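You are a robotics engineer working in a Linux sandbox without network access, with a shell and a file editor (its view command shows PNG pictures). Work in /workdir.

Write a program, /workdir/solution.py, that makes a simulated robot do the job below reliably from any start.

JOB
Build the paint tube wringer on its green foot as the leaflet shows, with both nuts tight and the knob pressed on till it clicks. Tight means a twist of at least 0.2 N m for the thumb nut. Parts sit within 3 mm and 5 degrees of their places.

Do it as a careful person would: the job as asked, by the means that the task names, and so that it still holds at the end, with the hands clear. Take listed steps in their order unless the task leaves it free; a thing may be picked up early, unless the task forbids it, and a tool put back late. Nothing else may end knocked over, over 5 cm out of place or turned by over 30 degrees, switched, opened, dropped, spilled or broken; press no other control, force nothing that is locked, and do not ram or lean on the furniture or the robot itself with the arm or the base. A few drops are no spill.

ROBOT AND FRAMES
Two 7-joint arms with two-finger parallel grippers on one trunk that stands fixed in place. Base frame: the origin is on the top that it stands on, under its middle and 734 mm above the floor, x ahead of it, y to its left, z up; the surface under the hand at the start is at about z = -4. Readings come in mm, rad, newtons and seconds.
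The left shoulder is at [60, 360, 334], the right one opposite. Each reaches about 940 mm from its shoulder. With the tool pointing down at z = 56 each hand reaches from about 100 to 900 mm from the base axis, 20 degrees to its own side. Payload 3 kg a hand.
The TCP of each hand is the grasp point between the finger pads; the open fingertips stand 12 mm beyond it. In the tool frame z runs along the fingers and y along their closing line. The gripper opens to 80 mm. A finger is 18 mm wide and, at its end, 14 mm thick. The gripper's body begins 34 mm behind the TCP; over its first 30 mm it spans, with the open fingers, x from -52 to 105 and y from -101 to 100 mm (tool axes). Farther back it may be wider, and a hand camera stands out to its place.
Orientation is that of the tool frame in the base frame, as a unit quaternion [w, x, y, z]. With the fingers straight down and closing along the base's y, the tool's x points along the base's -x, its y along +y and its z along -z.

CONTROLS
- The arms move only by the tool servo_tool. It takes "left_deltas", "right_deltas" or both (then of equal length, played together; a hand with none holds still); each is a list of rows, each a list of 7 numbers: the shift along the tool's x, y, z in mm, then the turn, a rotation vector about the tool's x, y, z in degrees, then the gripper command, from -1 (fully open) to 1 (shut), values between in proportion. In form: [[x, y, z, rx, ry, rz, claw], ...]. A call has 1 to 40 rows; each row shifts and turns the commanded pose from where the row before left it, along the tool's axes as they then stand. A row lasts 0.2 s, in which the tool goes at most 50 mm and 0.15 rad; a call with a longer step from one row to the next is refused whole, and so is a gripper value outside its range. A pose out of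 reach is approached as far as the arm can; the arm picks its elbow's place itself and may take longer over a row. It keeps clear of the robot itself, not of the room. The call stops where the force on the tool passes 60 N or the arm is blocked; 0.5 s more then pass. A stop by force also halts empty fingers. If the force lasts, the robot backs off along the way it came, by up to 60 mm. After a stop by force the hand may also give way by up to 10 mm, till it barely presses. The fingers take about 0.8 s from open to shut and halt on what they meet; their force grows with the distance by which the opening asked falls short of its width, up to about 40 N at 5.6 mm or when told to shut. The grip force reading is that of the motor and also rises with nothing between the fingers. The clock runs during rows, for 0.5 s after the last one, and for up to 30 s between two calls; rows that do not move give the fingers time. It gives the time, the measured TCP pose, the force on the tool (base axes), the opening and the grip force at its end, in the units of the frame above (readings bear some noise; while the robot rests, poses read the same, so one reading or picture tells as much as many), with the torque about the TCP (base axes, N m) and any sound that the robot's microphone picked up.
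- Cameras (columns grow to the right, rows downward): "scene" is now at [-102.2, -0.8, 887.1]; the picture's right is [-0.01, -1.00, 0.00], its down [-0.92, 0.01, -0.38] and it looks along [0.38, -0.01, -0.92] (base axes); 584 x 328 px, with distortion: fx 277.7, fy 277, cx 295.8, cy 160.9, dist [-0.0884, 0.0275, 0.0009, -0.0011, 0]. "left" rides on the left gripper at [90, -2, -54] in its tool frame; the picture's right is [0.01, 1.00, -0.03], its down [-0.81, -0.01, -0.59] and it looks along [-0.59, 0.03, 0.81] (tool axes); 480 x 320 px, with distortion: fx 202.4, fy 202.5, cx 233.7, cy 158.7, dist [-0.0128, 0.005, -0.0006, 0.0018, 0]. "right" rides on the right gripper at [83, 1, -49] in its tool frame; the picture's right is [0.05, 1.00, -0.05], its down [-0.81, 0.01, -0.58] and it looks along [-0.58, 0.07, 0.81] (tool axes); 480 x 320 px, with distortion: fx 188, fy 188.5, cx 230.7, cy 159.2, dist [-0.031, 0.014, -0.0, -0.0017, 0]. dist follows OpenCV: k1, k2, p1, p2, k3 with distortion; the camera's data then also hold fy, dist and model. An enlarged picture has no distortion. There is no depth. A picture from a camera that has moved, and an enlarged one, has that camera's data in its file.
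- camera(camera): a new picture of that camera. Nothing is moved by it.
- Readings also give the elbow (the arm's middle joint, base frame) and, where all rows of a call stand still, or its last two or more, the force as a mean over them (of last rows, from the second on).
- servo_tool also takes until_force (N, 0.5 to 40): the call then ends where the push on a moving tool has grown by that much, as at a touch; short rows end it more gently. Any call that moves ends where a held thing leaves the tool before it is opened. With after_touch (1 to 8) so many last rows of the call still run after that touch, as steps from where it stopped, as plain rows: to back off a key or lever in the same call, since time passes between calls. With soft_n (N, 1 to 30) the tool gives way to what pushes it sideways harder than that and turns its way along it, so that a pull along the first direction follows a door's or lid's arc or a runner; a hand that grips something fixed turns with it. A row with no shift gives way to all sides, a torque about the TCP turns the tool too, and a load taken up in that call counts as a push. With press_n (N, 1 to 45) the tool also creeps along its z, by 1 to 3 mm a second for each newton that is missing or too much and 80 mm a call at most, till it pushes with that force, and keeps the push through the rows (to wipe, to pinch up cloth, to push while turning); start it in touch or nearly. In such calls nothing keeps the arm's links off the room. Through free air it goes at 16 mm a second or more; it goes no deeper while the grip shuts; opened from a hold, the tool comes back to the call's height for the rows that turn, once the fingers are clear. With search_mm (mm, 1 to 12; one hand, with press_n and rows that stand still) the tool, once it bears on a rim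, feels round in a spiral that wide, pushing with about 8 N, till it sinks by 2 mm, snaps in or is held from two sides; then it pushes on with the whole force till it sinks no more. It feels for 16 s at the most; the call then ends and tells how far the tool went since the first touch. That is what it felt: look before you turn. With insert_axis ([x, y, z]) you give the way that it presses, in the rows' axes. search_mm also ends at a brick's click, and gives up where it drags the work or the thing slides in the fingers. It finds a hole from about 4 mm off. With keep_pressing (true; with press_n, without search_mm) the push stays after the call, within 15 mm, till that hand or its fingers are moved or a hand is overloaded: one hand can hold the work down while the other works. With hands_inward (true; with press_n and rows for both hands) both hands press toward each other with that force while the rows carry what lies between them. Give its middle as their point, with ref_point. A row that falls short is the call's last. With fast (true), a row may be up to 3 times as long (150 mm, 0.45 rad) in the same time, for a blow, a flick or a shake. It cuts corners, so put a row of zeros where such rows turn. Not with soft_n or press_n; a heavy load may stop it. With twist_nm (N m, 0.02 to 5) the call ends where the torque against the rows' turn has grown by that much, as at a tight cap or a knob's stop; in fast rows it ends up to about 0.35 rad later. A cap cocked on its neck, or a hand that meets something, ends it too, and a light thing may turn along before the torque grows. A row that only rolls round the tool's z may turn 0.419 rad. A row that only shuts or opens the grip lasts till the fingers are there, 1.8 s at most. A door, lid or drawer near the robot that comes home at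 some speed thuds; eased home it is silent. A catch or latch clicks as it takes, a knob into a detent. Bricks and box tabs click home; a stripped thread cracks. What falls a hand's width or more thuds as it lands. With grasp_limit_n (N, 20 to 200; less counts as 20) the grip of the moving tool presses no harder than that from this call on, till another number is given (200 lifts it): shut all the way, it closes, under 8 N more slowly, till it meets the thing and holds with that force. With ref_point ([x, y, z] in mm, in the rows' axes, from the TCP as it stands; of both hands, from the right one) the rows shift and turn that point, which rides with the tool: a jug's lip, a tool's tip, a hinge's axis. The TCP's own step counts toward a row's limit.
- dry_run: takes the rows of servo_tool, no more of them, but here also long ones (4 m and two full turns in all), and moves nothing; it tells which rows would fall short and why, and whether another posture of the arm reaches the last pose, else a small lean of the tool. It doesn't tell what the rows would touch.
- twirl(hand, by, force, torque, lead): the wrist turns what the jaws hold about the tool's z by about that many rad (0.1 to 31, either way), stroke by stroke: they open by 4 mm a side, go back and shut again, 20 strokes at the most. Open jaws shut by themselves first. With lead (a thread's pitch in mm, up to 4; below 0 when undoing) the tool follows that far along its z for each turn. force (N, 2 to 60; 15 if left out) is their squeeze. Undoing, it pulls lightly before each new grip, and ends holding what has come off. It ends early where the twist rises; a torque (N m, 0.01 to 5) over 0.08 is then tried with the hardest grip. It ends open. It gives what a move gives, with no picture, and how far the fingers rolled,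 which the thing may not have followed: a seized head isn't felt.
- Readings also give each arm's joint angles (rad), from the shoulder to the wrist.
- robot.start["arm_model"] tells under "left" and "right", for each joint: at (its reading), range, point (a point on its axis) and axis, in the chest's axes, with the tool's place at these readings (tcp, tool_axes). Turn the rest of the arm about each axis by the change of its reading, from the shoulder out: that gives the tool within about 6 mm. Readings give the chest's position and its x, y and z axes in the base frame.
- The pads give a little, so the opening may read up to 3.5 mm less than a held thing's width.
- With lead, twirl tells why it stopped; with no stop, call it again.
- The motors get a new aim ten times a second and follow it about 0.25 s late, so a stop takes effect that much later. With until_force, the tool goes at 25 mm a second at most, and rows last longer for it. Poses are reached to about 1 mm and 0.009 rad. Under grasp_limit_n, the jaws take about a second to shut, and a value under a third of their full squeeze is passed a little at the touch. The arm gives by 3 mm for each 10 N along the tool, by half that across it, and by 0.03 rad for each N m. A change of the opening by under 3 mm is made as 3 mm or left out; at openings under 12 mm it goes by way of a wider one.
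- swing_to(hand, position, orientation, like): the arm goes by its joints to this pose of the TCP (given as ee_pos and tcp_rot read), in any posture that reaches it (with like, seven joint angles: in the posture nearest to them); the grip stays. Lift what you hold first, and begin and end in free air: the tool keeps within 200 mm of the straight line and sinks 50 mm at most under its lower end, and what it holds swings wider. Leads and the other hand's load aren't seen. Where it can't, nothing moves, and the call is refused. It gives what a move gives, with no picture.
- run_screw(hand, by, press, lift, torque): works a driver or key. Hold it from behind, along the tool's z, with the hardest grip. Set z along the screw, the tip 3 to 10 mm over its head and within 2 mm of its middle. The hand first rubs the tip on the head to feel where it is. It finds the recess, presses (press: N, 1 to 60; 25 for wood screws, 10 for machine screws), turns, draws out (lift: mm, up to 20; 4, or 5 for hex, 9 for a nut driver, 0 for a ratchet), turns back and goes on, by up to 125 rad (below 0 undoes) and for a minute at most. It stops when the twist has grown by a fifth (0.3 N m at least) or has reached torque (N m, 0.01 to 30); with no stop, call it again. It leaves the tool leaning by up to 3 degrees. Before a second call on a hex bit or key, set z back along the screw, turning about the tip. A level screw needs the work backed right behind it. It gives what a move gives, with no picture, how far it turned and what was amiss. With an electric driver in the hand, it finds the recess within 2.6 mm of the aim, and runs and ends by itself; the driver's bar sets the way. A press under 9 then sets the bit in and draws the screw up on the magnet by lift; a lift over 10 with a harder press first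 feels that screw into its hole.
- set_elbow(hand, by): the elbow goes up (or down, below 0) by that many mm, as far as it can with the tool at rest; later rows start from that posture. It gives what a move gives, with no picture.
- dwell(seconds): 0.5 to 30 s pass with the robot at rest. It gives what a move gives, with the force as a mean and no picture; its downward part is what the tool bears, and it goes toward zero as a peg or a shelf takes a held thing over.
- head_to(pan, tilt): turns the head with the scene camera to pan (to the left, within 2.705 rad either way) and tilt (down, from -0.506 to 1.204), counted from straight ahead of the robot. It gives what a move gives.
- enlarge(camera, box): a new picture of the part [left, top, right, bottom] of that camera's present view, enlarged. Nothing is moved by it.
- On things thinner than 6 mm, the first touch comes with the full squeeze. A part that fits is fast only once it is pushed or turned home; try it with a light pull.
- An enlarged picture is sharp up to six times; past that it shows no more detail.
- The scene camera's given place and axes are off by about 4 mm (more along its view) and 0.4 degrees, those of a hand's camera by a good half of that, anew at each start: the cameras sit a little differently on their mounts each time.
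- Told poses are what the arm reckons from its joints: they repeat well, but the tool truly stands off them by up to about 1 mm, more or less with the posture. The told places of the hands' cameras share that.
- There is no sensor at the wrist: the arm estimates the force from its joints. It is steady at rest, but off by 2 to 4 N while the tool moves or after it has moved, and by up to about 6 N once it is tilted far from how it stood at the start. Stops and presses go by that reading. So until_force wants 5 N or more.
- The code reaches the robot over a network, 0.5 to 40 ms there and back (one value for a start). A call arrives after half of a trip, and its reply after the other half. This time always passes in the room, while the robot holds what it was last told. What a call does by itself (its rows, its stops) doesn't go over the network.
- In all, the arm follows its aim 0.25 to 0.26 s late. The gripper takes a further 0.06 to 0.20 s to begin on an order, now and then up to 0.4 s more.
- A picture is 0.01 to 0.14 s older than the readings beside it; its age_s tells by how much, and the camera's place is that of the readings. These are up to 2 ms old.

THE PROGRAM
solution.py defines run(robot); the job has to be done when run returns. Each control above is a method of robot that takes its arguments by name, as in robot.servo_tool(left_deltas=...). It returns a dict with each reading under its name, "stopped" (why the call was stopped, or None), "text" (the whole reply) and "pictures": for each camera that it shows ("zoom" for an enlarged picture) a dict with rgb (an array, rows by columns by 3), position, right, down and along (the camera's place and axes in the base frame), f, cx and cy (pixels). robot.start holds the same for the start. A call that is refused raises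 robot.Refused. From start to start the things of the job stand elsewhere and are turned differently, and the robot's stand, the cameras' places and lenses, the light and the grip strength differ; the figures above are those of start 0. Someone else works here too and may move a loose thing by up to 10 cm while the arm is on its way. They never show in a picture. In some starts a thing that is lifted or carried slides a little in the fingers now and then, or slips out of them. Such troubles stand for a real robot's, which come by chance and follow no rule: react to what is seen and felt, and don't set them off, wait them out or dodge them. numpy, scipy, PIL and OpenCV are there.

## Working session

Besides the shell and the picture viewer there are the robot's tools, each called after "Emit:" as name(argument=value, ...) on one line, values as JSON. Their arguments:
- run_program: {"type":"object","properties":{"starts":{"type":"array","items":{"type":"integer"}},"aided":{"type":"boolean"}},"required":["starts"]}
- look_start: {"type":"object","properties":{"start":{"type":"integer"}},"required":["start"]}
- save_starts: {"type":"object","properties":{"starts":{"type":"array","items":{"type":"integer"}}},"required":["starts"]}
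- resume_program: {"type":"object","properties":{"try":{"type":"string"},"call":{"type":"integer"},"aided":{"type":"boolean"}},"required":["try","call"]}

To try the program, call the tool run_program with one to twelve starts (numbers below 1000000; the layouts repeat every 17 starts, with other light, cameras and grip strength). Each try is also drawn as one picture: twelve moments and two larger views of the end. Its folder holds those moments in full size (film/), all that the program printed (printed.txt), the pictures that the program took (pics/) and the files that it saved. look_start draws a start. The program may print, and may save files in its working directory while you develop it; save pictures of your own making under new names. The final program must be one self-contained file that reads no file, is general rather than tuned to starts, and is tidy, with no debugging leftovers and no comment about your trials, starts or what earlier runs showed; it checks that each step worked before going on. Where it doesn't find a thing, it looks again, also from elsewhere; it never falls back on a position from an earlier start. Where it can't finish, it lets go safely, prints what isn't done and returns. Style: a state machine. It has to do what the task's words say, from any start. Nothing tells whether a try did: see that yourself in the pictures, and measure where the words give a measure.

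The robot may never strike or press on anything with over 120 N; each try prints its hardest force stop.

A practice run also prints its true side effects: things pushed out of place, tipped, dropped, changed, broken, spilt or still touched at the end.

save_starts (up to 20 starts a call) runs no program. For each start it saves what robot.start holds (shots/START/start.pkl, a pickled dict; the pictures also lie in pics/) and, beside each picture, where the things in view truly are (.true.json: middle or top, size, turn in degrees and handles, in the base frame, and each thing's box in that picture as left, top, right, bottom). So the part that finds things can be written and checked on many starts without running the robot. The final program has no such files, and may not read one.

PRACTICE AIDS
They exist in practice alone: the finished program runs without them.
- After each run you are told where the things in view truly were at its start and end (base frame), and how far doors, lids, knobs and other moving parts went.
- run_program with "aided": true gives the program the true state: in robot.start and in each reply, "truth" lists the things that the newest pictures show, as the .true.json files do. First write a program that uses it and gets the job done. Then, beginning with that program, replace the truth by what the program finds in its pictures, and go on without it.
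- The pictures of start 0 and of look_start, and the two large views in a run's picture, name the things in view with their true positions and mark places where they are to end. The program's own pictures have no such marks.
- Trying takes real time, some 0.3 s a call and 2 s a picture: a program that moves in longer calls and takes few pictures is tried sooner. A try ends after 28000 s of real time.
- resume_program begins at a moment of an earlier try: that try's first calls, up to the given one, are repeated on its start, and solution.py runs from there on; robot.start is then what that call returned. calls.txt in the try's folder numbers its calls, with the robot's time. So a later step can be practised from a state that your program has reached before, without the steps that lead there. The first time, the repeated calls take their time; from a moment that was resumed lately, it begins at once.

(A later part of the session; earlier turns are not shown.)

```bash
cd /workdir; cat src/k_job.py
```

```text
# ---------------------------------------------------------------------------------------- the job

MOST_HITCHES = 24       # for one part
EASY = 8.0              # a plan that costs less than this needs no detour
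MOST_SHIFTS = 6         # of parts to free spots, for one part
ROLLER_CLEAR = 17.0     # a block this far over its place is clear of the roller under it
DITHER = (0.0, 0.0, 1.3, -1.3)      # sideways, for each try at a seat with the same grip


class Hitch(Exception):
    """A step did not work out. By its weight it counts toward giving up."""

    def __init__(self, text, weight=1.0):
        super().__init__(text)
        self.weight = weight


class Job:
    """The state machine. Each state is a method that returns the next one; a hitch leads to `recover`."""

    def __init__(self, robot):
        self.robot = robot
        self.room = Room([Hand(robot, name) for name in HANDS])
        self.head = None
        self.hand = self.room.hands[0]
        self.plan = self.thing = None
        self.seat = None            # where the thing is to go; None while it is only being put aside
        self.onward = None          # plans the way there
        self.reach = None           # the straight approach at hand
        self.target = None          # the thing's pose at the end of it
        self.grip = None            # the thing's pose in the tool frame, while it is held
        self.first_view = None      # of the thing, from the start of the approach
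        self.is_fast = False        # the nut's twist has been felt, or the knob's click heard
        self.roller_shifted = False
        self.way_back = None        # where the tool is in the open again, while it is close to things
        self.last_seen = None       # where a missing thing was
        self.failed = None          # the state in which the latest hitch came
        self.hitches = self.misses = self.shifts = 0

    def run(self, state):
        while state:
            trace(self, state)  # DEV
            try:
                state = state()
            except (Hitch, self.robot.Refused) as hitch:
                print(f"Hitch: {hitch}.")
                self.hitches += getattr(hitch, "weight", 1.0)
                self.failed = self.failed if state == self.recover else state
                state = self.recover if self.hitches <= MOST_HITCHES else self.give_up

    # ---- states that find the kit

    def prepare(self):
        self.robot.head_to(pan=0.0, tilt=1.0)
        self.head = Camera(self.robot, "scene", self.robot.camera(camera="scene")["pictures"]["scene"])
        for hand in self.room.hands:
            hand.move(nudged(hand.aim, max(400 - hand.pose[2, 3], 0) * Z - 80 * X), 200)
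            self.park(hand)
            hand.rest()
            hand.handicap = 0.0 if hand.calibrate() else 6.0
            print('   handicap', hand.handicap, ps(hand.camera.error))  # DEV
        return self.seek_foot

    def seek_foot(self):
        room = self.room
        for swivel in (PARKED[0], -1.6):
            for hand in room.hands:
                hand.parked = np.array([swivel, *PARKED[1:]])
                self.park(hand)
            room.foot = find_foot(room, self.head.look, Overview(room, self.head.look()))
            if room.foot:
                break
        else:
            raise Hitch("the green foot is not to be seen")
        for hand in room.hands:
            in_the_way = hand.side * room.foot.place[1] > 190
            hand.parked = np.array([-1.6, *PARKED[1:]]) if in_the_way else PARKED
            self.park(hand)
        room.backdrop = find_backdrop(room, self.head.look)
        return self.measure_foot

    def measure_foot(self):
        """Measures the foot from several sides. Where the lines of sight meet tells the kit's scale."""
        room, foot = self.room, self.room.foot
        eyes, poses = [], []
        seeds = [nudged(foot.pose, up * Z, angle * DEG * Z) for up in (-8, -4, 0, 4, 8) for angle in (-2, 0, 2)]
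        for hand in self.vantages(foot.place + 40 * Z, 220):
            view = hand.look(foot.corners(), 12)
            score, pose = match(foot, view, [seeds], 20, doubts(8, 1.5))
            note('foot', Thing(FOOT, pose, foot.scale), [view], old=foot.pose)  # DEV
            if score > LEAST_SUPPORT:
                eyes.append(view.eye)
                poses.append(pose)
            if len(eyes) == 3:
                break
        if len(eyes) < 2 or np.ptp(eyes, axis=0).max() < 100:
            raise Hitch("the foot could not be measured")
        rays = np.array(poses)[:, :3, 3] - eyes
        spread = rays - rays.mean(0)
        growth = -np.sum(eyes * spread) / np.sum(spread ** 2)
        yaw = np.mean([turn_between(foot.pose, pose)[2] for pose in poses])
        print('   scale %.3f' % (foot.scale * growth), *(eyes + growth * rays))  # DEV
        room.scale, place = foot.scale * growth, (eyes + growth * rays).mean(0)
        room.foot = Thing(FOOT, nudged(foot.pose, place - foot.place, yaw * Z), room.scale)
        room.table = room.foot.bottom(room.foot.pose)
        return self.true_up_head

    def true_up_head(self):
        """Finds the head camera's error from where it sees the foot."""
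        head, foot = self.head, self.room.foot
        self.park_both()
        view = head.look(foot.corners(), 25)
        view = view.behind(self.room.blockers(view.eye, foot))
        score, pose = match(foot, view, [[foot.pose]], 20, doubts((5, 5, 0), 0))
        note('head', Thing(FOOT, pose, foot.scale), [view], self.room.table, foot.pose)  # DEV
        if score > LEAST_SUPPORT:
            head.error = inverse(head.told) @ foot.pose @ inverse(pose) @ head.told @ head.error
        return self.survey

    def survey(self):
        """Looks for the parts from the head."""
        room = self.room
        self.park_both()
        room.clutter = []
        for ahead, left in itertools.product((130, -130), (260, -260)):
            middle = room.foot.place + (ahead, left, 0)
            overview = Overview(room, self.head.look([middle - (150, 340, 0), middle + (150, 340, 0)]))
            overview.keep_within(room.foot.place, PARTS_WITHIN)
            overview.leave_out(room.decoys)
            scan(room, self.head.look, overview)
            room.clutter += overview.clutter()
        return self.search if room.missing() else self.choose

    def search(self):
        """Looks for the missing parts with the hands, first where the head can't see."""
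        room, eye = self.room, self.head.told[:3, 3]
        grid = room.grid(PARTS_WITHIN, 40)
        grid = grid[gaps(grid[:, None] + 15 * Z, room.stand + room.backdrop) > -10]
        odds = np.where(in_sight(eye, grid, room.blockers(eye), 15), 0.1, 1.0)
        odds /= 1 + (np.linalg.norm(grid - room.foot.place, axis=1) / 450) ** 8
        if self.last_seen is not None:
            odds += 9 * (np.linalg.norm(grid[:, :2] - self.last_seen[:2], axis=1) < 150)
        while room.missing() and odds.any():
            near = np.linalg.norm(grid[:, None] - grid, axis=2) < 150
            best = np.argmax(near @ odds * (odds > 0))
            if any(self.vantages(grid[best], 300, (20, 36))):
                view = self.scan_around(grid[best], 280)
                odds[view.behind(room.blockers(view.eye)).shows(grid, 20) & near[best]] = 0
            odds[np.linalg.norm(grid - grid[best], axis=1) < 60] = 0
        kind = room.open_seats()[0].kind
        if not room.loose(kind):
            room.decoys = []
            raise Hitch(f"no {kind.name} is to be found", weight=7)
        return self.choose

    # ---- states that fetch a part

    def choose(self):
        """Plans the next part's way to its seat. Parts that are or will be hard to get at go to a free spot first."""
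        room = self.room
        if not room.open_seats():
            return self.finish
        seat = room.open_seats()[0]
        things = room.next_things()
        if not things:
            return self.survey
        for thing in [] if room.strays() else room.loose():
            if not thing.may_wait and distance(thing.pose, room.foot.pose) < 200:
                thing.may_wait = True
                later, its_seat = room.at_turn_of(thing)
                direct = self.plan_mounting(later, [thing], its_seat, EASY)
                if self.adopt_detour(later, [thing], its_seat, direct):
                    return self.approach
        direct = self.plan_mounting(room, things, seat) if things[0].kind is seat.kind else None
        if self.adopt_detour(room, things, seat, direct):
            return self.approach
        if direct:
            self.adopt(direct, seat, self.mounting(seat))
            return self.approach
        if self.adopt_detour(room, self.in_the_way_of(things[0]), seat, None):
            return self.approach
        return self.drag if self.failed == self.reconsider else self.reconsider

    def reconsider(self):
        """Takes a close look at parts that seem out of every hand's reach."""
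        things = self.room.next_things()
        for hand in self.room.hands:
            hand.barred = []
        for thing in things:
            if thing in self.room.things and any(self.vantages(thing.place, 200)):
                self.look_round(thing)
        raise Hitch(f"no hand can get at the {things[0].kind.name}", weight=2)

    def drag(self):
        """Slides a part that can't be grasped into the open, with the shut fingers pressing on it."""
        room = self.room
        self.thing = thing = room.next_things()[0]
        step = Planner(room, self.hand, thing).slide_out()
        if step is None:
            raise Hitch(f"the {thing.kind.name} is shut in")
        hand, reach = self.bring_best_hand(thing, Planner.dragging, step)
        hand.set_jaws(0)
        self.way_back = reach.start
        self.move(nudged(reach.pose, 8 * unit(reach.way_out)), 50)
        hand.move(nudged(reach.pose, -8 * unit(reach.way_out)), 10, until_force=5)
        hand.move(nudged(hand.aim, step), 30, press_n=8)
        thing.pose = nudged(thing.pose, (hand.pose - reach.pose)[:3, 3] * (1, 1, 0))
        hand.aim, self.way_back = hand.pose, nudged(hand.pose, reach.way_out)
        self.back_out()
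        hand.set_jaws(WIDE_OPEN)
        self.failed, thing.failed_grasps, thing.way = None, [], None
        self.look_round(thing)
        return self.choose

    def approach(self):
        plan, hand = self.plan, self.plan.hand
        self.take_turn(hand)
        self.thing.failed_grasps.append((hand, plan.reach.pose))
        self.go_to(plan.reach)
        hand.set_jaws(plan.grasp.opening)
        return self.inspect

    def inspect(self):
        """Measures the thing and its neighbours from close by, as any of them may have been moved."""
        hand, thing = self.hand, self.thing
        self.first_view = self.look_round(thing)
        if not self.first_view:
            raise Hitch(f"the {thing.kind.name} is not where it was")
        reach = Planner(self.room, hand, thing).picking(self.plan.grasp)
        if not reach or distance(reach.start, hand.pose) > 40 or angle_between(reach.start, hand.pose) > 20 * DEG:
            if not self.hitches:
                thing.failed_grasps.pop()
            raise Hitch(f"the {thing.kind.name} needs another grasp")
        self.reach, self.way_back = reach, hand.aim
        return self.grasp

    def grasp(self):
        hand, thing, grasp = self.hand, self.thing, self.plan.grasp
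        if distance(self.reach.start, hand.pose) > 6:
            self.move(self.reach.start, 70)
        self.move(nudged(self.reach.pose, 24 * unit(self.reach.way_out)), 70)
        view = self.look_at(thing, 6)
        old = thing.pose  # DEV
        seeds = nearer_and_farther(thing.pose, self.first_view)
        _, thing.pose = best_fit(thing.shape, seeds, [self.first_view, view], doubts(3, (1, 1, 3)), reach=2.0)
        note('near', thing, [view], old=old)  # DEV
        if support(thing.shape, thing.pose, [view], slack=0.5) < 0.35:
            raise Hitch(f"the {thing.kind.name} has moved")
        pose = thing.pose @ inverse(grasp.before)
        if not hand.move(pose, 25, until_force=10):
            if distance(hand.pose, pose) > thing.kind.overhang:
                raise Hitch(f"the fingers did not come round the {thing.kind.name}")
            self.move(nudged(hand.pose, 1.2 * Z), 25)
        hand.set_jaws(0)
        if not -3.5 < hand.width - grasp.width < 2.5:
            hand.set_jaws(grasp.opening)
            raise Hitch(f"the jaws missed the {thing.kind.name}")
        self.grip, self.misses = inverse(hand.pose) @ pose @ grasp.after, 0
        self.is_fast = self.roller_shifted = False
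        self.way_back = nudged(hand.aim, self.reach.way_out)
        if thing.way is None:
            self.move(nudged(hand.aim, 5 * Z), 25)
        thing.way = None
        self.back_out()
        return self.carry

    def carry(self):
        self.measure_grip()
        self.reach = self.onward(Planner(self.room, self.hand, self.thing), self.grip, self.plan.grasp.width)
        if not self.reach or (self.seat and self.misses >= len(DITHER)):
            self.seat, self.onward = None, self.setting_down(self.thing)
            self.hand.handicap += self.misses / 2
            raise Hitch(f"the {self.thing.kind.name} has to be taken anew")
        self.target = self.reach.pose @ self.grip
        self.go_to(self.reach)
        return self.align if self.seat else self.set_down

    def set_down(self):
        hand, thing = self.hand, self.thing
        self.measure_grip()
        self.way_back = hand.aim
        height = thing.bottom(thing.pose) - self.room.table
        self.move(nudged(hand.aim, (18 - height) * Z), 70)
        hand.move(nudged(hand.aim, -18.5 * Z), 15, until_force=6)
        self.release()
        self.back_out()
        self.shifts += 1
        thing.failed_grasps = []
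        if not relocate(self.room, thing, hand.look):
            self.lose(thing)
        return self.choose

    # ---- states that fit a part

    def align(self):
        """Lines the thing up with its seat, both seen by the same camera from the same place."""
        room, hand, seat = self.room, self.hand, self.seat
        hand.rest()
        self.measure_grip()
        dither = DITHER[self.misses] * unit(np.cross(hand.pose[:3, 1], room.way(seat)))
        self.target = self.thing.turned_like(self.foot_error() @ nudged(self.target, dither), self.thing.pose)
        end = self.target @ inverse(self.grip)
        if Planner(room, hand, self.thing).tool_gap([end], hand.width) < -2:
            self.miss("has slid in the fingers")
        self.way_back = nudged(end, self.reach.way_out)
        if not hand.move(nudged(end, self.reach.way_out - (HOVER - 5) * room.way(seat)), 40):
            self.miss("could not be lined up")
        return {NUT: self.start_nut, KNOB: self.press_knob}.get(seat.kind, self.lower)

    def lower(self):
        """Lowers the thing into its seat, or so far down the posts that it slides the rest of the way.
< truncated lines 314-404 >
...              if self.is_fast or thing.kind not in (NUT, KNOB):
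                    return self.accept
                break
        thing.support, thing.pose = best_of(sightings)
        return self.reject

    def accept(self):
        self.thing.seat, self.failed = self.seat, None
        self.hitches = self.shifts = 0
        for hand in self.room.hands:
            hand.barred = []
        return self.choose

    def reject(self):
        """The thing counts as loose again, or as missing."""
        self.thing.way, self.thing.failed_grasps = self.room.way(self.seat), []
        if self.thing.support < LEAST_SUPPORT:
            self.lose(self.thing)
        raise Hitch(f"the {self.seat.name} is not fast in its place")

    # ---- states that end the job or deal with a hitch

    def recover(self):
        """Draws the hand back into the open and tells where to take the job up again."""
        self.back_out()
        self.hand.rest()
        if self.failed == self.measure_foot:
            return self.seek_foot
        if self.failed in (self.prepare, self.seek_foot, self.true_up_head, self.tighten, self.check):
            return self.failed
        if self.failed == self.reject and self.thing in self.room.loose(NUT):
            return self.tighten
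        if self.failed == self.reject and self.roller_under_thing() and not self.roller_shifted:
            return self.shift_roller
        if self.grip is None:
            return self.choose
        if self.jaws_hold():
            return self.carry
        self.grip = None
        self.hand.set_jaws(self.plan.grasp.width)
        if self.failed in (self.lower, self.start_nut, self.press_knob):
            return self.check
        self.lose(self.thing)
        return self.survey

    def finish(self):
        self.park_both()
        print("The wringer is built.")

    def give_up(self):
        for step in (self.back_out, self.put_aside, self.put_straight_down, self.park_both):
            with contextlib.suppress(Hitch, self.robot.Refused):
                step()
        print("Not done:", ", ".join(seat.name for seat in self.room.open_seats()) or "parking the arms")

    # ---- planning steps

    def mounting(self, seat):
        return functools.partial(Planner.mounting, seat=seat)

    def setting_down(self, thing):
        spots = free_spots(self.room, thing, self.head.told[:3, 3])
        return functools.partial(Planner.setting_down, spots=spots[:3 + int(self.hitches / 2)])

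    def least_gap(self):
        """How close to things a planned hand may come; closer once the easier ways have failed."""
        return 1.5 if self.hitches < 3 else 0.4

    def plan_mounting(self, room, things, seat, enough=0.0):
        return best_plan(room, things, self.mounting(seat), self.least_gap(), enough)

    def adopt_detour(self, room, things, seat, direct):
        """Adopts a plan to put one of the things on a free spot, if that is clearly easier than the direct plan."""
        if (direct and direct.cost < EASY) or self.shifts >= MOST_SHIFTS:
            return False
        for thing in things:
            onward = self.setting_down(thing)
            first = best_plan(self.room, [thing], onward, self.least_gap())
            if first and direct:
                after, moved = room.with_moved(thing, first.onward.pose @ first.grasp.after)
                second = self.plan_mounting(after, [moved], seat, first.cost)
                if not second or max(first.cost, second.cost) + 5 > direct.cost:
                    continue
            if first:
                self.adopt(first, None, onward)
                return True
        return False

    def in_the_way_of(self, thing):
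        """The thing's neighbours, the nearest first, if it could be picked without them."""
        near = [other for other in self.room.loose() if 0 < distance(other.pose, thing.pose) < 130]
        bare = copy.copy(self.room)
        bare.things = [other for other in bare.things if other not in near]
        if near and best_plan(bare, [thing], self.setting_down(thing), self.least_gap(), math.inf):
            return sorted(near, key=lambda other: distance(other.pose, thing.pose))
        return []

    def adopt(self, plan, seat, onward):
        self.plan, self.thing, self.seat, self.onward = plan, plan.thing, seat, onward

    # ---- seeing steps

    def vantages(self, place, *how):
        """Takes each hand in turn to different sides from which to look at the place, the easiest first."""
        found = [(hand, reach) for hand in self.room.hands for reach in Planner(self.room, hand).lookouts(place, *how)]
        done, failures = [], 0
        for hand, reach in sorted(found, key=lambda pair: pair[0].burden + pair[1].cost):
            side = unit((reach.pose @ hand.mount)[:2, 3] - place[:2])
            if failures < 4 and all(side @ other < 0.3 for by, other in done if by is hand):
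                self.take_turn(hand)
                try:
                    self.go_to(reach)
                except Hitch:
                    failures += 1
                    continue
                hand.set_jaws(WIDE_OPEN)
                done.append((hand, side))
                yield hand

    def look_at(self, thing, margin, points=None):
        view = self.hand.look(thing.corners() if points is None else points, margin)
        return view.behind(self.room.blockers(view.eye, thing))

    def sees(self, thing):
        camera = self.hand.camera
        eye = camera.told[:3, 3]
        return all(map(camera.covers, thing.corners())) and in_sight(
            eye, thing.corners(), self.room.blockers(eye, thing) + self.hand.in_view()).mean() > 0.7

    def look_round(self, thing):
        """Brings the scene near the thing up to date; gives the view of the thing, or None if it is gone."""
        room, views = self.room, {}
        for other in room.loose():
            if other is thing or (distance(other.pose, thing.pose) < 110 + other.radius and self.sees(other)):
                views[other] = relocate(room, other, self.hand.look)
                if not views[other]:
                    self.lose(other)
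                    room.decoys += other.solids() if other.support < GOOD_SUPPORT else []
        self.scan_around(thing.place, 170)
        return views[thing] if thing in room.things else None

    def scan_around(self, place, radius):
        overview = Overview(self.room, self.hand.look())
        overview.leave_out(self.hand.in_view())
        overview.keep_within(place, radius)
        scan(self.room, self.hand.look, overview)
        return overview.view

    def lose(self, thing):
        self.room.things.remove(thing)
        self.last_seen = thing.place

    def jaws_hold(self):
        return self.hand.width > 0.4 * self.plan.grasp.width

    def feel_hold(self):
        if not self.jaws_hold():
            raise Hitch(f"the {self.thing.kind.name} slipped out of the fingers", weight=0.5)

    def measure_grip(self):
        """Sees how the thing sits in the fingers. If that can't be made out, the grip is taken to be as it was."""
        hand, thing = self.hand, self.thing
        thing.pose = hand.pose @ self.grip
        self.feel_hold()
        view = self.look_at(thing, 12)
        score, pose = locate_held(thing, hand.pose, view)
        note('held', Thing(thing.kind, pose, thing.scale), [view], hand.width - self.plan.grasp.width, thing.pose)  # DEV
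        if score > 0.8 * LEAST_SUPPORT:
            thing.pose, self.grip = pose, inverse(hand.pose) @ pose

    def see_seated(self, span):
        """The best sighting of the thing in its seat, or up to that far out of it, or the wrong way round."""
        thing, way, error = self.thing, self.room.way(self.seat), self.foot_error()
        view = self.look_at(thing, 15, np.vstack([thing.corners(), thing.corners() + span * way]))
        seated, doubt = error @ self.room.goal(self.seat), doubts(0.4 + 2 * np.abs(way), 1)
        seeds = [nudged(seated, out * way) @ turn(flip * X) for out in np.arange(0, span, 2) for flip in (0, math.pi)]
        seeds = slide(thing.shape, seeds, view, 1, normal=view.pose[:3, 2], count=5)
        score, pose = best_fit(thing.shape, seeds, [view], doubt, reach=2.0)
        score, pose = best_of([best_fit(thing.shape, [seated], [view], doubt, reach=2.0), (score - 0.08, pose)])
        note('check', Thing(thing.kind, pose, thing.scale), [view], old=seated)  # DEV
        return score, inverse(error) @ pose

    def foot_error(self):
        """The shift and turn by which this hand, from where it is, sees the seat's mouth off its known place."""
        room, foot = self.room, self.room.foot
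        mouth = nudged(room.goal(self.seat), self.seat.travel * room.scale * room.way(self.seat))
        views = [self.look_at(foot, 5), self.look_at(foot, 35, [room.goal(self.seat)[:3, 3], mouth[:3, 3]])]
        score, seen = best_fit(foot.shape, [foot.pose], views, doubts(1.0, 0.2), 2.0)
        if score < FAIR_SUPPORT:
            seeds = [nudged(foot.pose, step) for step in itertools.product((-2, 2), repeat=3)]
            other_score, other = best_fit(foot.shape, seeds, views, doubts(1.0, 0.2), 2.0)
            score, seen = best_of([(score, seen), (other_score - 0.2, other)])
        note('foot', Thing(FOOT, seen, foot.scale), views, score, foot.pose)  # DEV
        if score < LEAST_SUPPORT:
            return np.eye(4)
        step = apply(seen @ inverse(foot.pose), mouth[:3, 3]) - mouth[:3, 3]
        return nudged(mouth, step, turn_between(foot.pose, seen) * Z) @ inverse(mouth)

    def roller_under_thing(self):
        """The roller on whose end the thing rests, on the posts and short of its seat, or None."""
        room, goal = self.room, self.room.goal(self.seat)
        if self.seat.may_slide and self.thing in room.things and self.thing.is_near(nudged(goal, 9 * Z), 7, 10):
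            rollers = [thing for thing in room.things if thing.seat and thing.kind.is_round]
            return max(rollers, key=lambda roller: roller.place[2], default=None)
        return None

    def outward(self):
        return unit((self.room.goal(self.seat)[:3, 3] - self.room.foot.place) * (1, 1, 0))

    def short_of_target(self):
        return ((self.hand.pose @ self.grip)[:3, 3] - self.target[:3, 3]) @ self.room.way(self.seat)

    # ---- moving steps

    def move(self, pose, speed, **options):
        if not self.hand.move(pose, speed, **options):
            raise Hitch("the hand was stopped on its way")

    def miss(self, how):
        self.misses += 1
        raise Hitch(f"the {self.seat.name} {how}")

    def advance(self, short, speed, force):
        """Moves the held thing till it is that far short of its target, or meets that force."""
        step = (short - self.short_of_target()) * self.room.way(self.seat)
        self.hand.move(nudged(self.hand.aim, step), speed, until_force=force)
        print('   advanced', round(self.short_of_target(), 1), self.hand.force)  # DEV

    def work_down(self, short):
        """Advances the held thing, with a second try if it catches; tells whether it came that far."""
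        self.advance(short - 0.7, 15, 12)
        if self.short_of_target() > short + 3 and self.jaws_hold():
            if self.seat.may_slide or self.short_of_target() > 26:
                self.straighten()
            else:
                self.hand.feel_in(-Z, 7)
            self.advance(short - 0.7, 15, 12)
        return self.short_of_target() < short + 3

    def straighten(self):
        """Eases the held thing back a little and brings it in line with its target again."""
        way = self.room.way(self.seat)
        self.hand.move(nudged(self.hand.aim, 5 * way), 25)
        self.measure_grip()
        self.hand.move(nudged(self.target, self.short_of_target() * way) @ inverse(self.grip), 10, until_force=12)

    def release(self):
        self.thing.pose, self.grip = self.hand.pose @ self.grip, None
        self.hand.set_jaws(self.plan.grasp.width + JAW_PLAY)
        self.way_back = nudged(self.hand.aim, self.reach.way_out)

    def back_out(self):
        pose, self.way_back = self.way_back, None
        if pose is not None and not self.hand.move(pose, 70):
            self.move(pose, 40)

    def put_aside(self):
        if self.grip is not None:
            self.seat, self.onward = None, self.setting_down(self.thing)
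            self.carry()
            self.set_down()

    def put_straight_down(self):
        hand, start = self.hand, self.hand.aim
        if self.grip is not None and self.jaws_hold():
            height = self.thing.bottom(hand.pose @ self.grip) - self.room.table
            hand.move(nudged(start, -height * Z), 25, until_force=8)
            hand.set_jaws(hand.width + JAW_PLAY)
            hand.move(start, 50)
        self.grip = None

    def bring_best_hand(self, thing, find_reach, *details):
        """Takes the hand that has the easiest reach to the thing to the start of it; gives both."""
        ways = [(hand, find_reach(Planner(self.room, hand, thing), *details)) for hand in self.room.hands]
        ways = [(hand, reach) for hand, reach in ways if reach]
        if not ways:
            raise Hitch(f"no hand has room over the {thing.kind.name}", weight=2)
        hand, reach = min(ways, key=lambda way: way[1].cost + way[0].burden + 2 * (way[0] is not self.hand))
        self.take_turn(hand)
        self.go_to(reach)
        return hand, reach

    def go_to(self, reach):
        hand = self.hand
        if distance(hand.pose, reach.start) < 15 and angle_between(hand.pose, reach.start) < 10 * DEG:
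            self.move(reach.start, 70)
        else:
            self.travel(hand, reach.posture, reach.start)

    def take_turn(self, hand):
        """Makes this the working hand, with the other one out of its way."""
        self.park(self.room.other(hand))
        self.hand = hand

    def park(self, hand):
        if np.abs(hand.posture - hand.parked).max() > 0.2:
            self.travel(hand, hand.parked)

    def park_both(self):
        self.park(self.hand)
        self.park(self.room.other(self.hand))

    def travel(self, hand, posture, pose=None):
        grip = self.grip if hand is self.hand else None
        route = Planner(self.room, hand, None if grip is None else self.thing).route(posture, grip)
        if route is None:
            hand.barred += [] if pose is None else [posture]
            raise Hitch("there is no free way for the arm")
        for stop in route:
            arrived = hand.swing(stop, pose if stop is route[-1] else None)
            if grip is not None:
                self.thing.pose = hand.pose @ grip
                self.feel_hold()
            if not arrived:
                hand.barred += [] if pose is None and stop is route[-1] else [stop]
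                raise Hitch("the arm did not go the planned way")


def run(robot):
    job = Job(robot)
    job.run(job.prepare)
```

```bash
cd /workdir; sed -n 310,408p src/k_job.py
```

```text
        return {NUT: self.start_nut, KNOB: self.press_knob}.get(seat.kind, self.lower)

    def lower(self):
        """Lowers the thing into its seat, or so far down the posts that it slides the rest of the way.

        Once on the posts, a block is borne outward, so that it passes the roller's end.
        """
        seat, thing, goal = self.seat, self.thing, self.room.goal(self.seat)
        if seat.may_slide and self.work_down(max(ROLLER_CLEAR - (self.target - goal)[2, 3], 0)):
            self.target = nudged(self.target, 1.1 * self.outward())
            self.hand.move(nudged(self.hand.aim, 1.1 * self.outward()))
            self.work_down(0)
        elif not seat.may_slide:
            self.work_down(0)
        self.measure_grip()
        print('   lowered', ps(inverse(self.target) @ self.thing.pose), self.hand.force)  # DEV
        height = np.clip(thing.place[2], goal[2, 3], goal[2, 3] + seat.may_slide * self.room.scale)
        if not thing.is_near(nudged(self.target, (height - self.target[2, 3]) * Z), 4.5, 6):
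            self.miss("caught on its way down")
        self.release()
        return self.check

    def shift_roller(self):
        """Shifts the roller along its axis, so that the block that rests on its end sinks into place."""
        roller, self.roller_shifted = self.roller_under_thing(), True
        hand, reach = self.bring_best_hand(roller, Planner.holding)
        opening = 2 * roller.half[0] + JAW_PLAY
        hand.set_jaws(opening)
        self.way_back = reach.start
        self.move(self.foot_error() @ reach.pose, 25, until_force=12)
        hand.set_jaws(0, LIGHT_GRIP)
        hand.move(nudged(hand.aim, -1.7 * self.outward()), 8, until_force=8)
        hand.set_jaws(opening)
        return self.check

    def start_nut(self):
        """Lowers the nut over its stud as far as the thread, with a grip that lets the thread centre it."""
        self.hand.set_jaws(0, LIGHT_GRIP)
        self.advance(2, 8, 6)
        if self.short_of_target() > 9 and self.jaws_hold():
            self.hand.feel_in(-Z, 5)
            print('   felt', self.short_of_target(), self.hand.force)  # DEV
        self.measure_grip()
        if self.short_of_target() > 10:
            self.miss("did not go over its stud")
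        self.release()
        return self.tighten

    def tighten(self):
        """Screws the nut down. One that went tight before it was down is first backed off."""
        self.back_out()
        hand, reach = self.bring_best_hand(self.thing, Planner.twirling, self.seat)
        hand.set_jaws(NUT_OPENING)
        pose, self.way_back = self.foot_error() @ reach.pose, reach.start
        for angle in [-10] * self.is_fast + [31] * 5:
            self.move(pose, 25, until_force=12)
            stop = hand.twirl(angle, 15 + self.hitches)
            print('   at', hand.pose[:3, 3] - pose[:3, 3], turn_between(pose, hand.pose) / DEG)  # DEV
            pose = nudged(pose, rotation=turn_between(pose, hand.pose) * Z)
            self.way_back = nudged(pose, reach.way_out)
            hand.set_jaws(NUT_OPENING)
            if stop and angle > 0:
                break
        twist = re.search(r"(\d+\.\d+) N m", stop or "")
        self.is_fast = float(twist[1]) >= LEAST_TORQUE if twist else "torque asked for" in (stop or "")
        return self.check

    def press_knob(self):
        hand = self.hand
        hand.clicked = False
        self.advance(8, 8, 8)
        if self.jaws_hold():
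            hand.feel_in(-self.room.way(self.seat), 10, 5 if self.misses else 3)
        print('   felt', self.short_of_target(), hand.force, hand.clicked)  # DEV
        for speed in (8, 16):
            if not hand.clicked and self.short_of_target() < 12 and self.jaws_hold():
                hand.move(hand.pose)
                self.advance(-16, speed, 40)
        if not hand.clicked:
            self.miss("did not click home")
        self.is_fast = True
        hand.move(hand.pose)
        self.release()
        return self.check

    def check(self):
        """Sees that the thing sits in its place, from other sides too if it doesn't seem to."""
        thing, goal, sightings = self.thing, self.room.goal(self.seat), []
        self.back_out()
        thing.pose = goal
        for _ in itertools.chain([self.hand], itertools.islice(self.vantages(goal[:3, 3], 200, (50, 36)), 4)):
            score, pose = self.see_seated(self.seat.travel * self.room.scale if sightings else 10)
            sightings.append((score, pose))
            if score > LEAST_SUPPORT and thing.is_near(pose, 2.8, 4.5):
                if self.is_fast or thing.kind not in (NUT, KNOB):
                    return self.accept
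                break
        thing.support, thing.pose = best_of(sightings)
        return self.reject
```

```bash
cd /workdir; cat src/i_plan.py
```

```text
# ---------------------------------------------------------------------------------------- planning

JAW_PLAY = 10.0     # by this the open jaws are wider than the part
PAD_MIDDLE = 2.85   # beyond the TCP
HOVER = 22.0        # a part is lined up this far from the posts or the shaft
TWIRL_HEIGHT = 11.0  # of the TCP over a seated nut's middle: the pads reach the nut all the way down its thread
NUT_OPENING = 38.0
LEANS = np.array([0, -15, 15, -21, -26, -31, 30, 38, 44, 49, 54]) * DEG
GRAZING_LEAN = -18 * DEG    # past this, the hand's camera hardly sees the top of what it holds
GRIPPER_BALLS = np.vstack([balls((0, -75, -68), (0, 75, -68), 42, 4), [(92, 0, -65, 30)]])
JOINT_LEVERS = np.array([450, 450, 300, 400, 200, 220, 100])


@dataclass
class Reach:
    """A way to a pose of the tool: by the joints to `start`, in `posture`, and straight on from there."""
    pose: np.ndarray
    start: np.ndarray
    posture: np.ndarray
    cost: float

    @property
    def way_out(self):
        return self.start[:3, 3] - self.pose[:3, 3]


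@dataclass
class Grasp:
    """A way to take a thing: its pose in the tool frame before and after the jaws shut, and their openings."""
    before: np.ndarray
    after: np.ndarray
    opening: float
    width: float
    cost: float


@dataclass
class Plan:
    """How a hand comes to a thing, takes it and brings it on."""
    hand: Hand
    thing: Thing
    grasp: Grasp
    reach: Reach
    onward: Reach
    cost: float


def lean_of(tool):
    return math.acos(np.clip(-tool[2, 2], -1, 1))


def grasps(thing, table):
    """The ways to take the thing as it lies. A thin one may be taken askew, for the jaws turn it straight."""
    kind, axes, half = thing.kind, thing.pose[:3, :3].T, thing.half
    upright = 2 if kind.is_round else int(np.abs(axes[:, 2]).argmax())
    up = axes[upright] * np.sign(axes[upright, 2])
    if not kind.is_round:
        closings = [(float(half[k] < 20), axes[k], half[k]) for k in range(3) if k != upright and half[k] < 33]
    elif up[2] > 0.7:
        closings = [(0.0, math.cos(a) * axes[0] + math.sin(a) * axes[1], half[0]) for a in np.arange(6) * 30 * DEG]
    else:
        level = unit(np.cross(axes[2], Z))
        upright, up = 0, np.cross(level, axes[2])
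        closings = [(4 * abs(a), math.cos(a) * level + math.sin(a) * up, half[0]) for a in (0, -15 * DEG, 15 * DEG)]
    middle = apply(thing.pose, (0, 0, kind.grip_z * thing.scale))
    top = half[upright] - (middle - thing.place) @ up
    room_below = thing.bottom(thing.pose) - table
    floor = top - 2 * half[upright] + 1.8 - (kind.overhang if room_below > 14 else min(room_below, 0))
    for (cost, closing, across), sign, lean in itertools.product(closings, (1, -1), LEANS):
        ahead = unit(np.cross(up, sign * closing))
        tip = 8.8 * (math.cos(lean) + 0.8 * abs(math.sin(lean))) + (across + 19) * abs(closing @ up)
        square = frame(np.transpose([ahead, sign * closing, np.cross(ahead, sign * closing)]),
                       middle + up * max(0.0, top - kind.grip_depth * thing.scale, floor + tip))
        leeway = min(0.45 * (half @ np.abs(axes @ ahead) if not kind.is_round else half[2 - upright]), 9)
        lean_cost = 2.5 * abs(lean) + 1.5 * (lean < GRAZING_LEAN)
        skews = np.array([0, 20, -20, 40, -40]) * DEG if across < 8 else [0]
        for aside, skew in itertools.product((0, leeway, -leeway), skews):
            before, after = (inverse(square @ shift(x=aside) @ turn(angle * Z) @ turn(lean * Y) @ shift(z=-PAD_MIDDLE))
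                             @ thing.pose for angle in (skew, 0))
            yield Grasp(before, after, (2 * across + 18 * abs(math.sin(skew)) + JAW_PLAY) / math.cos(skew), 2 * across,
                        cost + lean_cost + 3 * abs(aside) / half.max() + 6 * abs(skew))


class Planner:
    """Finds postures and paths for one hand and the thing that it deals with, while the other hand is parked."""

    def __init__(self, room, hand, thing=None, least_gap=0.3):
        self.room, self.hand, self.arm, self.thing, self.least_gap = room, hand, hand.arm, thing, least_gap
        self.solids = room.solids(thing) + room.other(hand).solids(room.other(hand).parked, 26)

    def tool_gap(self, poses, opening):
        """The gripper's least gap at these poses. Its fingers may come close to the table, its body may not."""
        fingers, body = self.hand.skin(round(opening), 6)
        points = np.array([apply(pose, np.vstack([fingers, body])) for pose in poses])
        heights = points[..., 2] - self.room.table
        over_table = -1.0 if heights.min() < -1 else 0.4 * heights[:, len(fingers):].min()
        return over_table if over_table < 0 else min(over_table, gaps(points, self.solids, far=25).min())

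    def arm_gaps(self, postures):
        """For each posture, the least gap of the arm to the scene and of the wrist and gripper to their own arm."""
        links = self.arm.balls(postures)
        outer, inner = links[:, 7:], links[:, :10]
        body = np.concatenate([links[:, 15:], moved_balls(self.arm.tool(postures), GRIPPER_BALLS)], 1)
        apart = np.linalg.norm(body[:, :, None, :3] - inner[:, None, :, :3], axis=3)
        return np.minimum.reduce([gaps(outer[..., :3], self.solids, outer[..., 3]),
                                  (outer[..., 2] - outer[..., 3]).min(1) - self.room.table - 10,
                                  (apart - body[:, :, None, 3] - inner[:, None, :, 3]).min((1, 2)),
                                  *(200 * np.abs(postures - barred).max(1) - 40 for barred in self.hand.barred)])

    def posture(self, pose, like=None, pull=0.02):
        """The best free posture for the pose and its cost, or None and infinity."""
        postures = self.arm.postures(pose)
        if not len(postures):
            return None, math.inf
        like = self.hand.posture if like is None else like
        across = max(0.0, -self.hand.side * pose[1, 3] / 250)
        costs = self.arm.strain(postures) + pull * ((postures - like) ** 2).sum(1) + across ** 2
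        best = np.argsort(costs)[:24]
        room = self.arm_gaps(postures[best])
        costs = np.where(room > 8, costs[best] + (40 - room) / 20, math.inf)
        return (postures[best[costs.argmin()]], costs.min()) if costs.min() < math.inf else (None, math.inf)

    def reach(self, pose, way, least, opening):
        """How to come to the pose straight from at least that far along `way`, or None."""
        gap = self.tool_gap([pose], opening)
        posture, cost = self.posture(pose) if gap >= self.least_gap else (None, math.inf)
        if posture is None:
            return None
        length = next((least + more for more in range(0, 121, 15)
                       if self.tool_gap([nudged(pose, (least + more) * way)], opening) > 20 - more / 8), None)
        if length is None:
            return None
        gap = min(gap, self.tool_gap([nudged(pose, step * way) for step in np.arange(8, length, 10)], opening))
        start = nudged(pose, length * way)
        first, _ = self.posture(start, posture, 3.0)
        if gap < self.least_gap or first is None or np.abs(first - posture).max() > 0.9:
            return None
        return Reach(pose, start, first, cost + max(0, 10 - gap) ** 2 / 20)

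    def picking(self, grasp):
        """How to come to that grasp and lift the thing, or None."""
        thing = self.thing
        pose = thing.pose @ inverse(grasp.before)
        lift, length = (Z, 65) if thing.way is None else (thing.way, STUD_TOP + HOVER)
        for way in (-pose[:3, 2], lift) if lean_of(pose) > 8 * DEG and thing.way is None else (lift,):
            reach = self.reach(pose, way, length, grasp.opening)
            if not reach:
                continue
            steps = np.vstack([0 * lift, np.linspace(5 * lift, reach.way_out, 14)])
            lifted = gaps(thing.skin(thing.pose, 5) + steps[:, None], self.solids)
            if lifted.min() > min(lifted[0] - 0.7, self.least_gap):
                beside = [solid for solid in self.room.clutter if solid.gap(thing.place * (1, 1, 0)) > 0]
                gap = gaps(apply(pose, np.vstack(self.hand.skin(round(grasp.opening), 6))), beside, far=6)
                reach.cost += (6 - max(gap, 0)) / 3
                return reach
        return None

    def holding(self):
        """The best way to put the open jaws round the thing where it lies, or None."""
        found = []
        for grasp in grasps(self.thing, self.room.table):
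            reach = self.reach(self.thing.pose @ inverse(grasp.before), Z, 65, grasp.opening)
            if reach:
                reach.cost += grasp.cost
                found.append(reach)
        return min(found, key=lambda reach: reach.cost, default=None)

    def mounting(self, grip, width, seat):
        """The best way to bring the thing, held with that grip, to the seat, or None."""
        way, scale, best = self.room.way(seat), self.room.scale, None
        poses = [self.room.goal(seat) @ symmetry @ inverse(grip) for symmetry in seat.kind.symmetries]
        for pose in sorted(poses, key=lean_of):
            if lean_of(pose) > 100 * DEG or (best and best.cost < 2.5 * lean_of(pose)):
                break
            for short in np.arange(0, seat.may_slide * scale + 1, 3):
                end = nudged(pose, short * way)
                if short + 3 > seat.may_slide * scale or self.tool_gap([end], width + JAW_PLAY) > 3:
                    reach = self.reach(end, way, seat.travel * scale + HOVER - short, width + JAW_PLAY)
                    if reach:
                        reach.cost += 2.5 * lean_of(pose) + short / 40
                        best = reach if not best or reach.cost < best.cost else best
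                        break
        return best

    def twirling(self, seat):
        """The best way to stand upright over a nut with room to roll to and fro, or None."""
        place = self.room.goal(seat)[:3, 3] + TWIRL_HEIGHT * Z
        poses = [shift(*place) @ turn(yaw * DEG * Z) @ turn(math.pi * X) for yaw in range(0, 360, 20)]
        found = [reach for reach in (self.reach(pose, Z, 40, NUT_OPENING) for pose in poses) if reach]
        for reach in found:
            rolled = [reach.pose @ turn(angle * DEG * Z) for angle in (-50, -25, 25, 50)]
            reach.cost += max(0.0, 15 - self.tool_gap(rolled, NUT_OPENING)) / 2
        return min(found, key=lambda reach: reach.cost, default=None)

    def setting_down(self, grip, width, spots):
        """The best way to put the thing on one of the spots, as near to its usual side up as can be, or None."""
        thing = self.thing
        for rank, up in enumerate(thing.kind.ups):
            rising = min(((grip @ symmetry)[:3, :3] @ up for symmetry in thing.kind.symmetries), key=lambda v: v[2])
            lean, hinge = math.acos(np.clip(-rising[2], -1, 1)), unit(np.cross(Z, rising))
            lies_flat = thing.half @ np.abs(up) == thing.half.min()
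            for tilt in np.array([0, 14, 35][:2 + lies_flat]) * DEG:
                leaning = turn(math.pi * X) @ turn(max(lean - tilt, 0) * hinge)
                leaning = nudged(leaning, (self.room.table - thing.bottom(leaning @ grip)) * Z)
                poses = [nudged(leaning, (x, y, 0), yaw * DEG * Z)
                         for x, y in spots for yaw in range(0, 360, 45) if lean - tilt < 60 * DEG]
                found = [reach for reach in (self.reach(pose, Z, 65, width + JAW_PLAY) for pose in poses) if reach]
                if found:
                    least = min(reach.cost for reach in found)
                    best = next(reach for reach in found if reach.cost < least + 1)
                    best.cost += 25 * rank + 3 * tilt
                    return best
        return None

    def slide_out(self):
        """The step by which the thing can be slid farthest into the open, or None."""
        room, thing = self.room, self.thing
        skin = thing.skin(thing.pose, 5)
        solids = self.solids + [solid for solid in room.clutter if gaps(skin, [solid]) > 0]
        steps = [length * np.array([math.cos(a), math.sin(a), 0])
                 for length in (30, 60, 100) for a in np.arange(24) * 15 * DEG]
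        steps.sort(key=lambda step: 0.1 * np.linalg.norm(step) - gaps(thing.place + step, room.tall(), far=120))
        least = min(gaps(skin, solids) - 1, 1)
        return next((step for step in steps
                     if gaps(skin + np.linspace(0 * step, step, 12)[:, None], solids).min() > least), None)

    def dragging(self, step):
        """The best way to put the shut fingers on the thing so that they can slide it by that step, or None."""
        thing, found = self.thing, []
        skin, fingers = thing.skin(thing.pose, 3), self.hand.skin(0, 6)[0]
        lengthwise = thing.pose[:3, thing.half.argmax()] * (thing.half.max() - 10)
        for along, lean, yaw in itertools.product((0, -0.7, 0.7), (0, 25, -25, 45), range(0, 360, 30)):
            spot = thing.place + along * lengthwise
            spot[2] = skin[np.linalg.norm((skin - spot)[:, :2], axis=1) < 10, 2].max()
            turned = turn(yaw * DEG * Z) @ turn(math.pi * X) @ turn(lean * DEG * Y)
            tips = apply(turned, fingers)
            pose = nudged(turned, spot - tips[tips[:, 2] < tips[:, 2].min() + 0.1].mean(0))
            reach, *later = (self.reach(nudged(pose, share * step), -pose[:3, 2], 50, 0) for share in (0, 0.5, 1))
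            if reach and all(other and np.abs(other.posture - reach.posture).max() < 1 for other in later):
                reach.cost += 2.5 * abs(lean) * DEG + 3 * abs(along)
                found.append(reach)
        return min(found, key=lambda reach: reach.cost, default=None)

    def lookouts(self, target, away, slants=(36, 20)):
        """Reaches that point the camera at the target from that far and that many degrees off the vertical."""
        found, fixed = [], self.room.stand + self.room.backdrop
        margin = 0.6 * max(gaps(target, fixed, far=33), 0)
        for slant, yaw in itertools.product(slants, range(0, 360, 30)):
            camera = shift(*target) @ turn(yaw * DEG * Z) @ turn((slant - 180) * DEG * X) @ shift(z=-away)
            pose = camera @ inverse(self.hand.mount)
            posture, cost = self.posture(pose, pull=0.1)
            if (posture is not None and self.tool_gap([pose], self.hand.width) > 20
                    and in_sight(camera[:3, 3], target[None], fixed, margin)[0]):
                found.append(Reach(pose, pose, posture, cost + slants.index(slant)))
        return sorted(found, key=lambda reach: reach.cost)

    def route(self, goal, grip=None):
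        """Postures to swing through to reach the goal posture, or None. `grip` is the held thing's pose."""
        skin = np.vstack([*self.hand.skin(round(self.hand.width), 14),
                          *([] if grip is None else [self.thing.skin(grip, 8)])])

        def clearances(postures):
            tools = self.arm.tool(postures)
            points = np.einsum("nij,kj->nki", tools[:, :3, :3], skin) + tools[:, None, :3, 3]
            return np.minimum.reduce([gaps(points, self.solids), points[..., 2].min(1) - self.room.table - 30,
                                      self.arm_gaps(postures) + 10]), tools[:, :3, 3]

        ends = np.array([self.hand.posture, goal])
        end_gaps, end_places = clearances(ends)

        def is_free(a, b):
            postures = np.linspace(a, b, 3 + math.ceil(np.abs(b - a) @ JOINT_LEVERS / 25))
            for some in (postures[2::5], postures):
                found, places = clearances(some)
                gone = np.linalg.norm(places[:, None] - end_places, axis=2)
                if (found < np.minimum((end_gaps - 6 + 0.08 * gone).min(1), 24)).any():
                    return False
            return True

        nodes, checked = list(ends), {}
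        for batch in self.waypoints(ends):
            nodes += itertools.islice((node for node in batch if clearances(node[None])[0] > min(*end_gaps, 24)), 16)
            while True:
                lengths = np.linalg.norm(np.array(nodes)[:, None] - nodes, axis=2) + 0.3
                for pair in (pair for pair, free in checked.items() if not free):
                    lengths[pair] = lengths[pair[::-1]] = 0
                total, before = dijkstra(lengths, indices=1, return_predecessors=True)
                if np.isinf(total[0]):
                    break
                path = [0]
                while path[-1] != 1:
                    path.append(before[path[-1]])
                for pair in zip(path, path[1:]):
                    if pair not in checked:
                        checked[pair] = is_free(nodes[pair[0]], nodes[pair[1]])
                    if not checked[pair]:
                        break
                else:
                    return [stop for a, b in zip(path, path[1:]) for stop in self.stages(nodes[a], nodes[b])]
        return None

    def waypoints(self, ends):
        """Batches of postures ever higher over the way between two postures, then beside its ends, then anywhere."""
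        def moved(postures, steps):
            found = [self.posture(nudged(pose, step), like, 1.0)[0]
                     for like, pose, step in zip(postures, self.arm.tool(postures), steps)]
            return [posture for posture in found if posture is not None]

        yield []
        between = np.linspace(*ends, 5)
        heights = self.arm.tool(between)[:, 2, 3] - self.room.table
        for height in (110, 180, 260, 360, 480):
            yield moved(between, np.outer(height - heights, Z))
        for far in (50, 120):
            steps = [far * np.array([math.cos(a), math.sin(a), 0.5]) for a in np.arange(8) * 45 * DEG]
            yield [posture for step in steps for posture in moved(ends, [step, step])]
        yield [np.array([swivel, *PARKED[1:]]) for swivel in (-0.7, 0.0, 0.7)]
        chance, (low, high) = np.random.default_rng(len(self.hand.barred)), self.arm.limits.T
        for spread in (0.2, 0.3, 0.4, 0.6, 0.8):
            mixed = ends[0] + chance.choice([0, 0.5, 1], (300, 1)) * (ends[1] - ends[0])
            yield np.clip(chance.normal(mixed, spread), low + 0.1, high - 0.1)

    def stages(self, a, b):
        """Splits a swing so that the tool goes nearly straight in each stage."""
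        first, middle, last = self.arm.tool(np.linspace(a, b, 3))[:, :3, 3]
        bulge = middle - (first + last) / 2
        if np.linalg.norm(bulge) < 80 and bulge[2] > -30 and np.abs(b - a).max() < 2.5:
            return [b]
        return self.stages(a, (a + b) / 2) + self.stages((a + b) / 2, b)


def free_spots(room, thing, eye):
    """Places near the foot where the table is seen to be bare, the best for the thing first."""
    grid = room.grid(330, 30)
    grid = grid[in_sight(eye, grid, room.blockers(eye), 10)]
    tall = gaps(grid[:, None] + 10 * Z, room.tall(), far=110)
    any_gap = gaps(grid[:, None] + 10 * Z, room.solids() + room.clutter, far=thing.radius + 45) - thing.radius
    costs = np.linalg.norm(grid - thing.place, axis=1) / 12 - tall - 2 * any_gap
    spots = []
    for k in np.argsort(costs):
        if any_gap[k] > 15 and all(np.linalg.norm(grid[k, :2] - spot) > 100 for spot in spots):
            spots.append(grid[k, :2])
    return spots


def best_plan(room, things, onward, least_gap, enough=0.0):
    """The best way to pick one of the things so that `onward(planner, grip, width)` finds a way on, or None."""
    options = []
    for thing, hand in itertools.product(things, room.hands):
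        planner = Planner(room, hand, thing, least_gap)
        for grasp in grasps(thing, room.table):
            pose = thing.pose @ inverse(grasp.before)
            failures = sum(1 + 4 * (angle_between(pose, failed) < 25 * DEG)
                           for by, failed in thing.failed_grasps if by is hand)
            options.append((grasp.cost + hand.burden + failures, grasp, planner))
    best, ways_on = None, {}
    for cost, grasp, planner in sorted(options, key=lambda option: option[0]):
        if best and best.cost < max(enough, cost + min(8, *(way.cost for way in ways_on.values() if way)) + 0.5):
            break
        turned = grasp.after[:3, 2] if planner.thing.kind.is_round else grasp.after[:3, :3].ravel()
        key = (planner.hand, *np.round(10 * turned), *grasp.after[:3, 3].round())
        reach = planner.picking(grasp) if ways_on.get(key, True) else None
        if reach and key not in ways_on:
            ways_on[key] = onward(planner, grasp.after, grasp.width)
        if reach and ways_on[key]:
            total = cost + reach.cost + ways_on[key].cost
            if not best or total < best.cost:
                best = Plan(planner.hand, planner.thing, grasp, reach, ways_on[key], total)
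    return best
```

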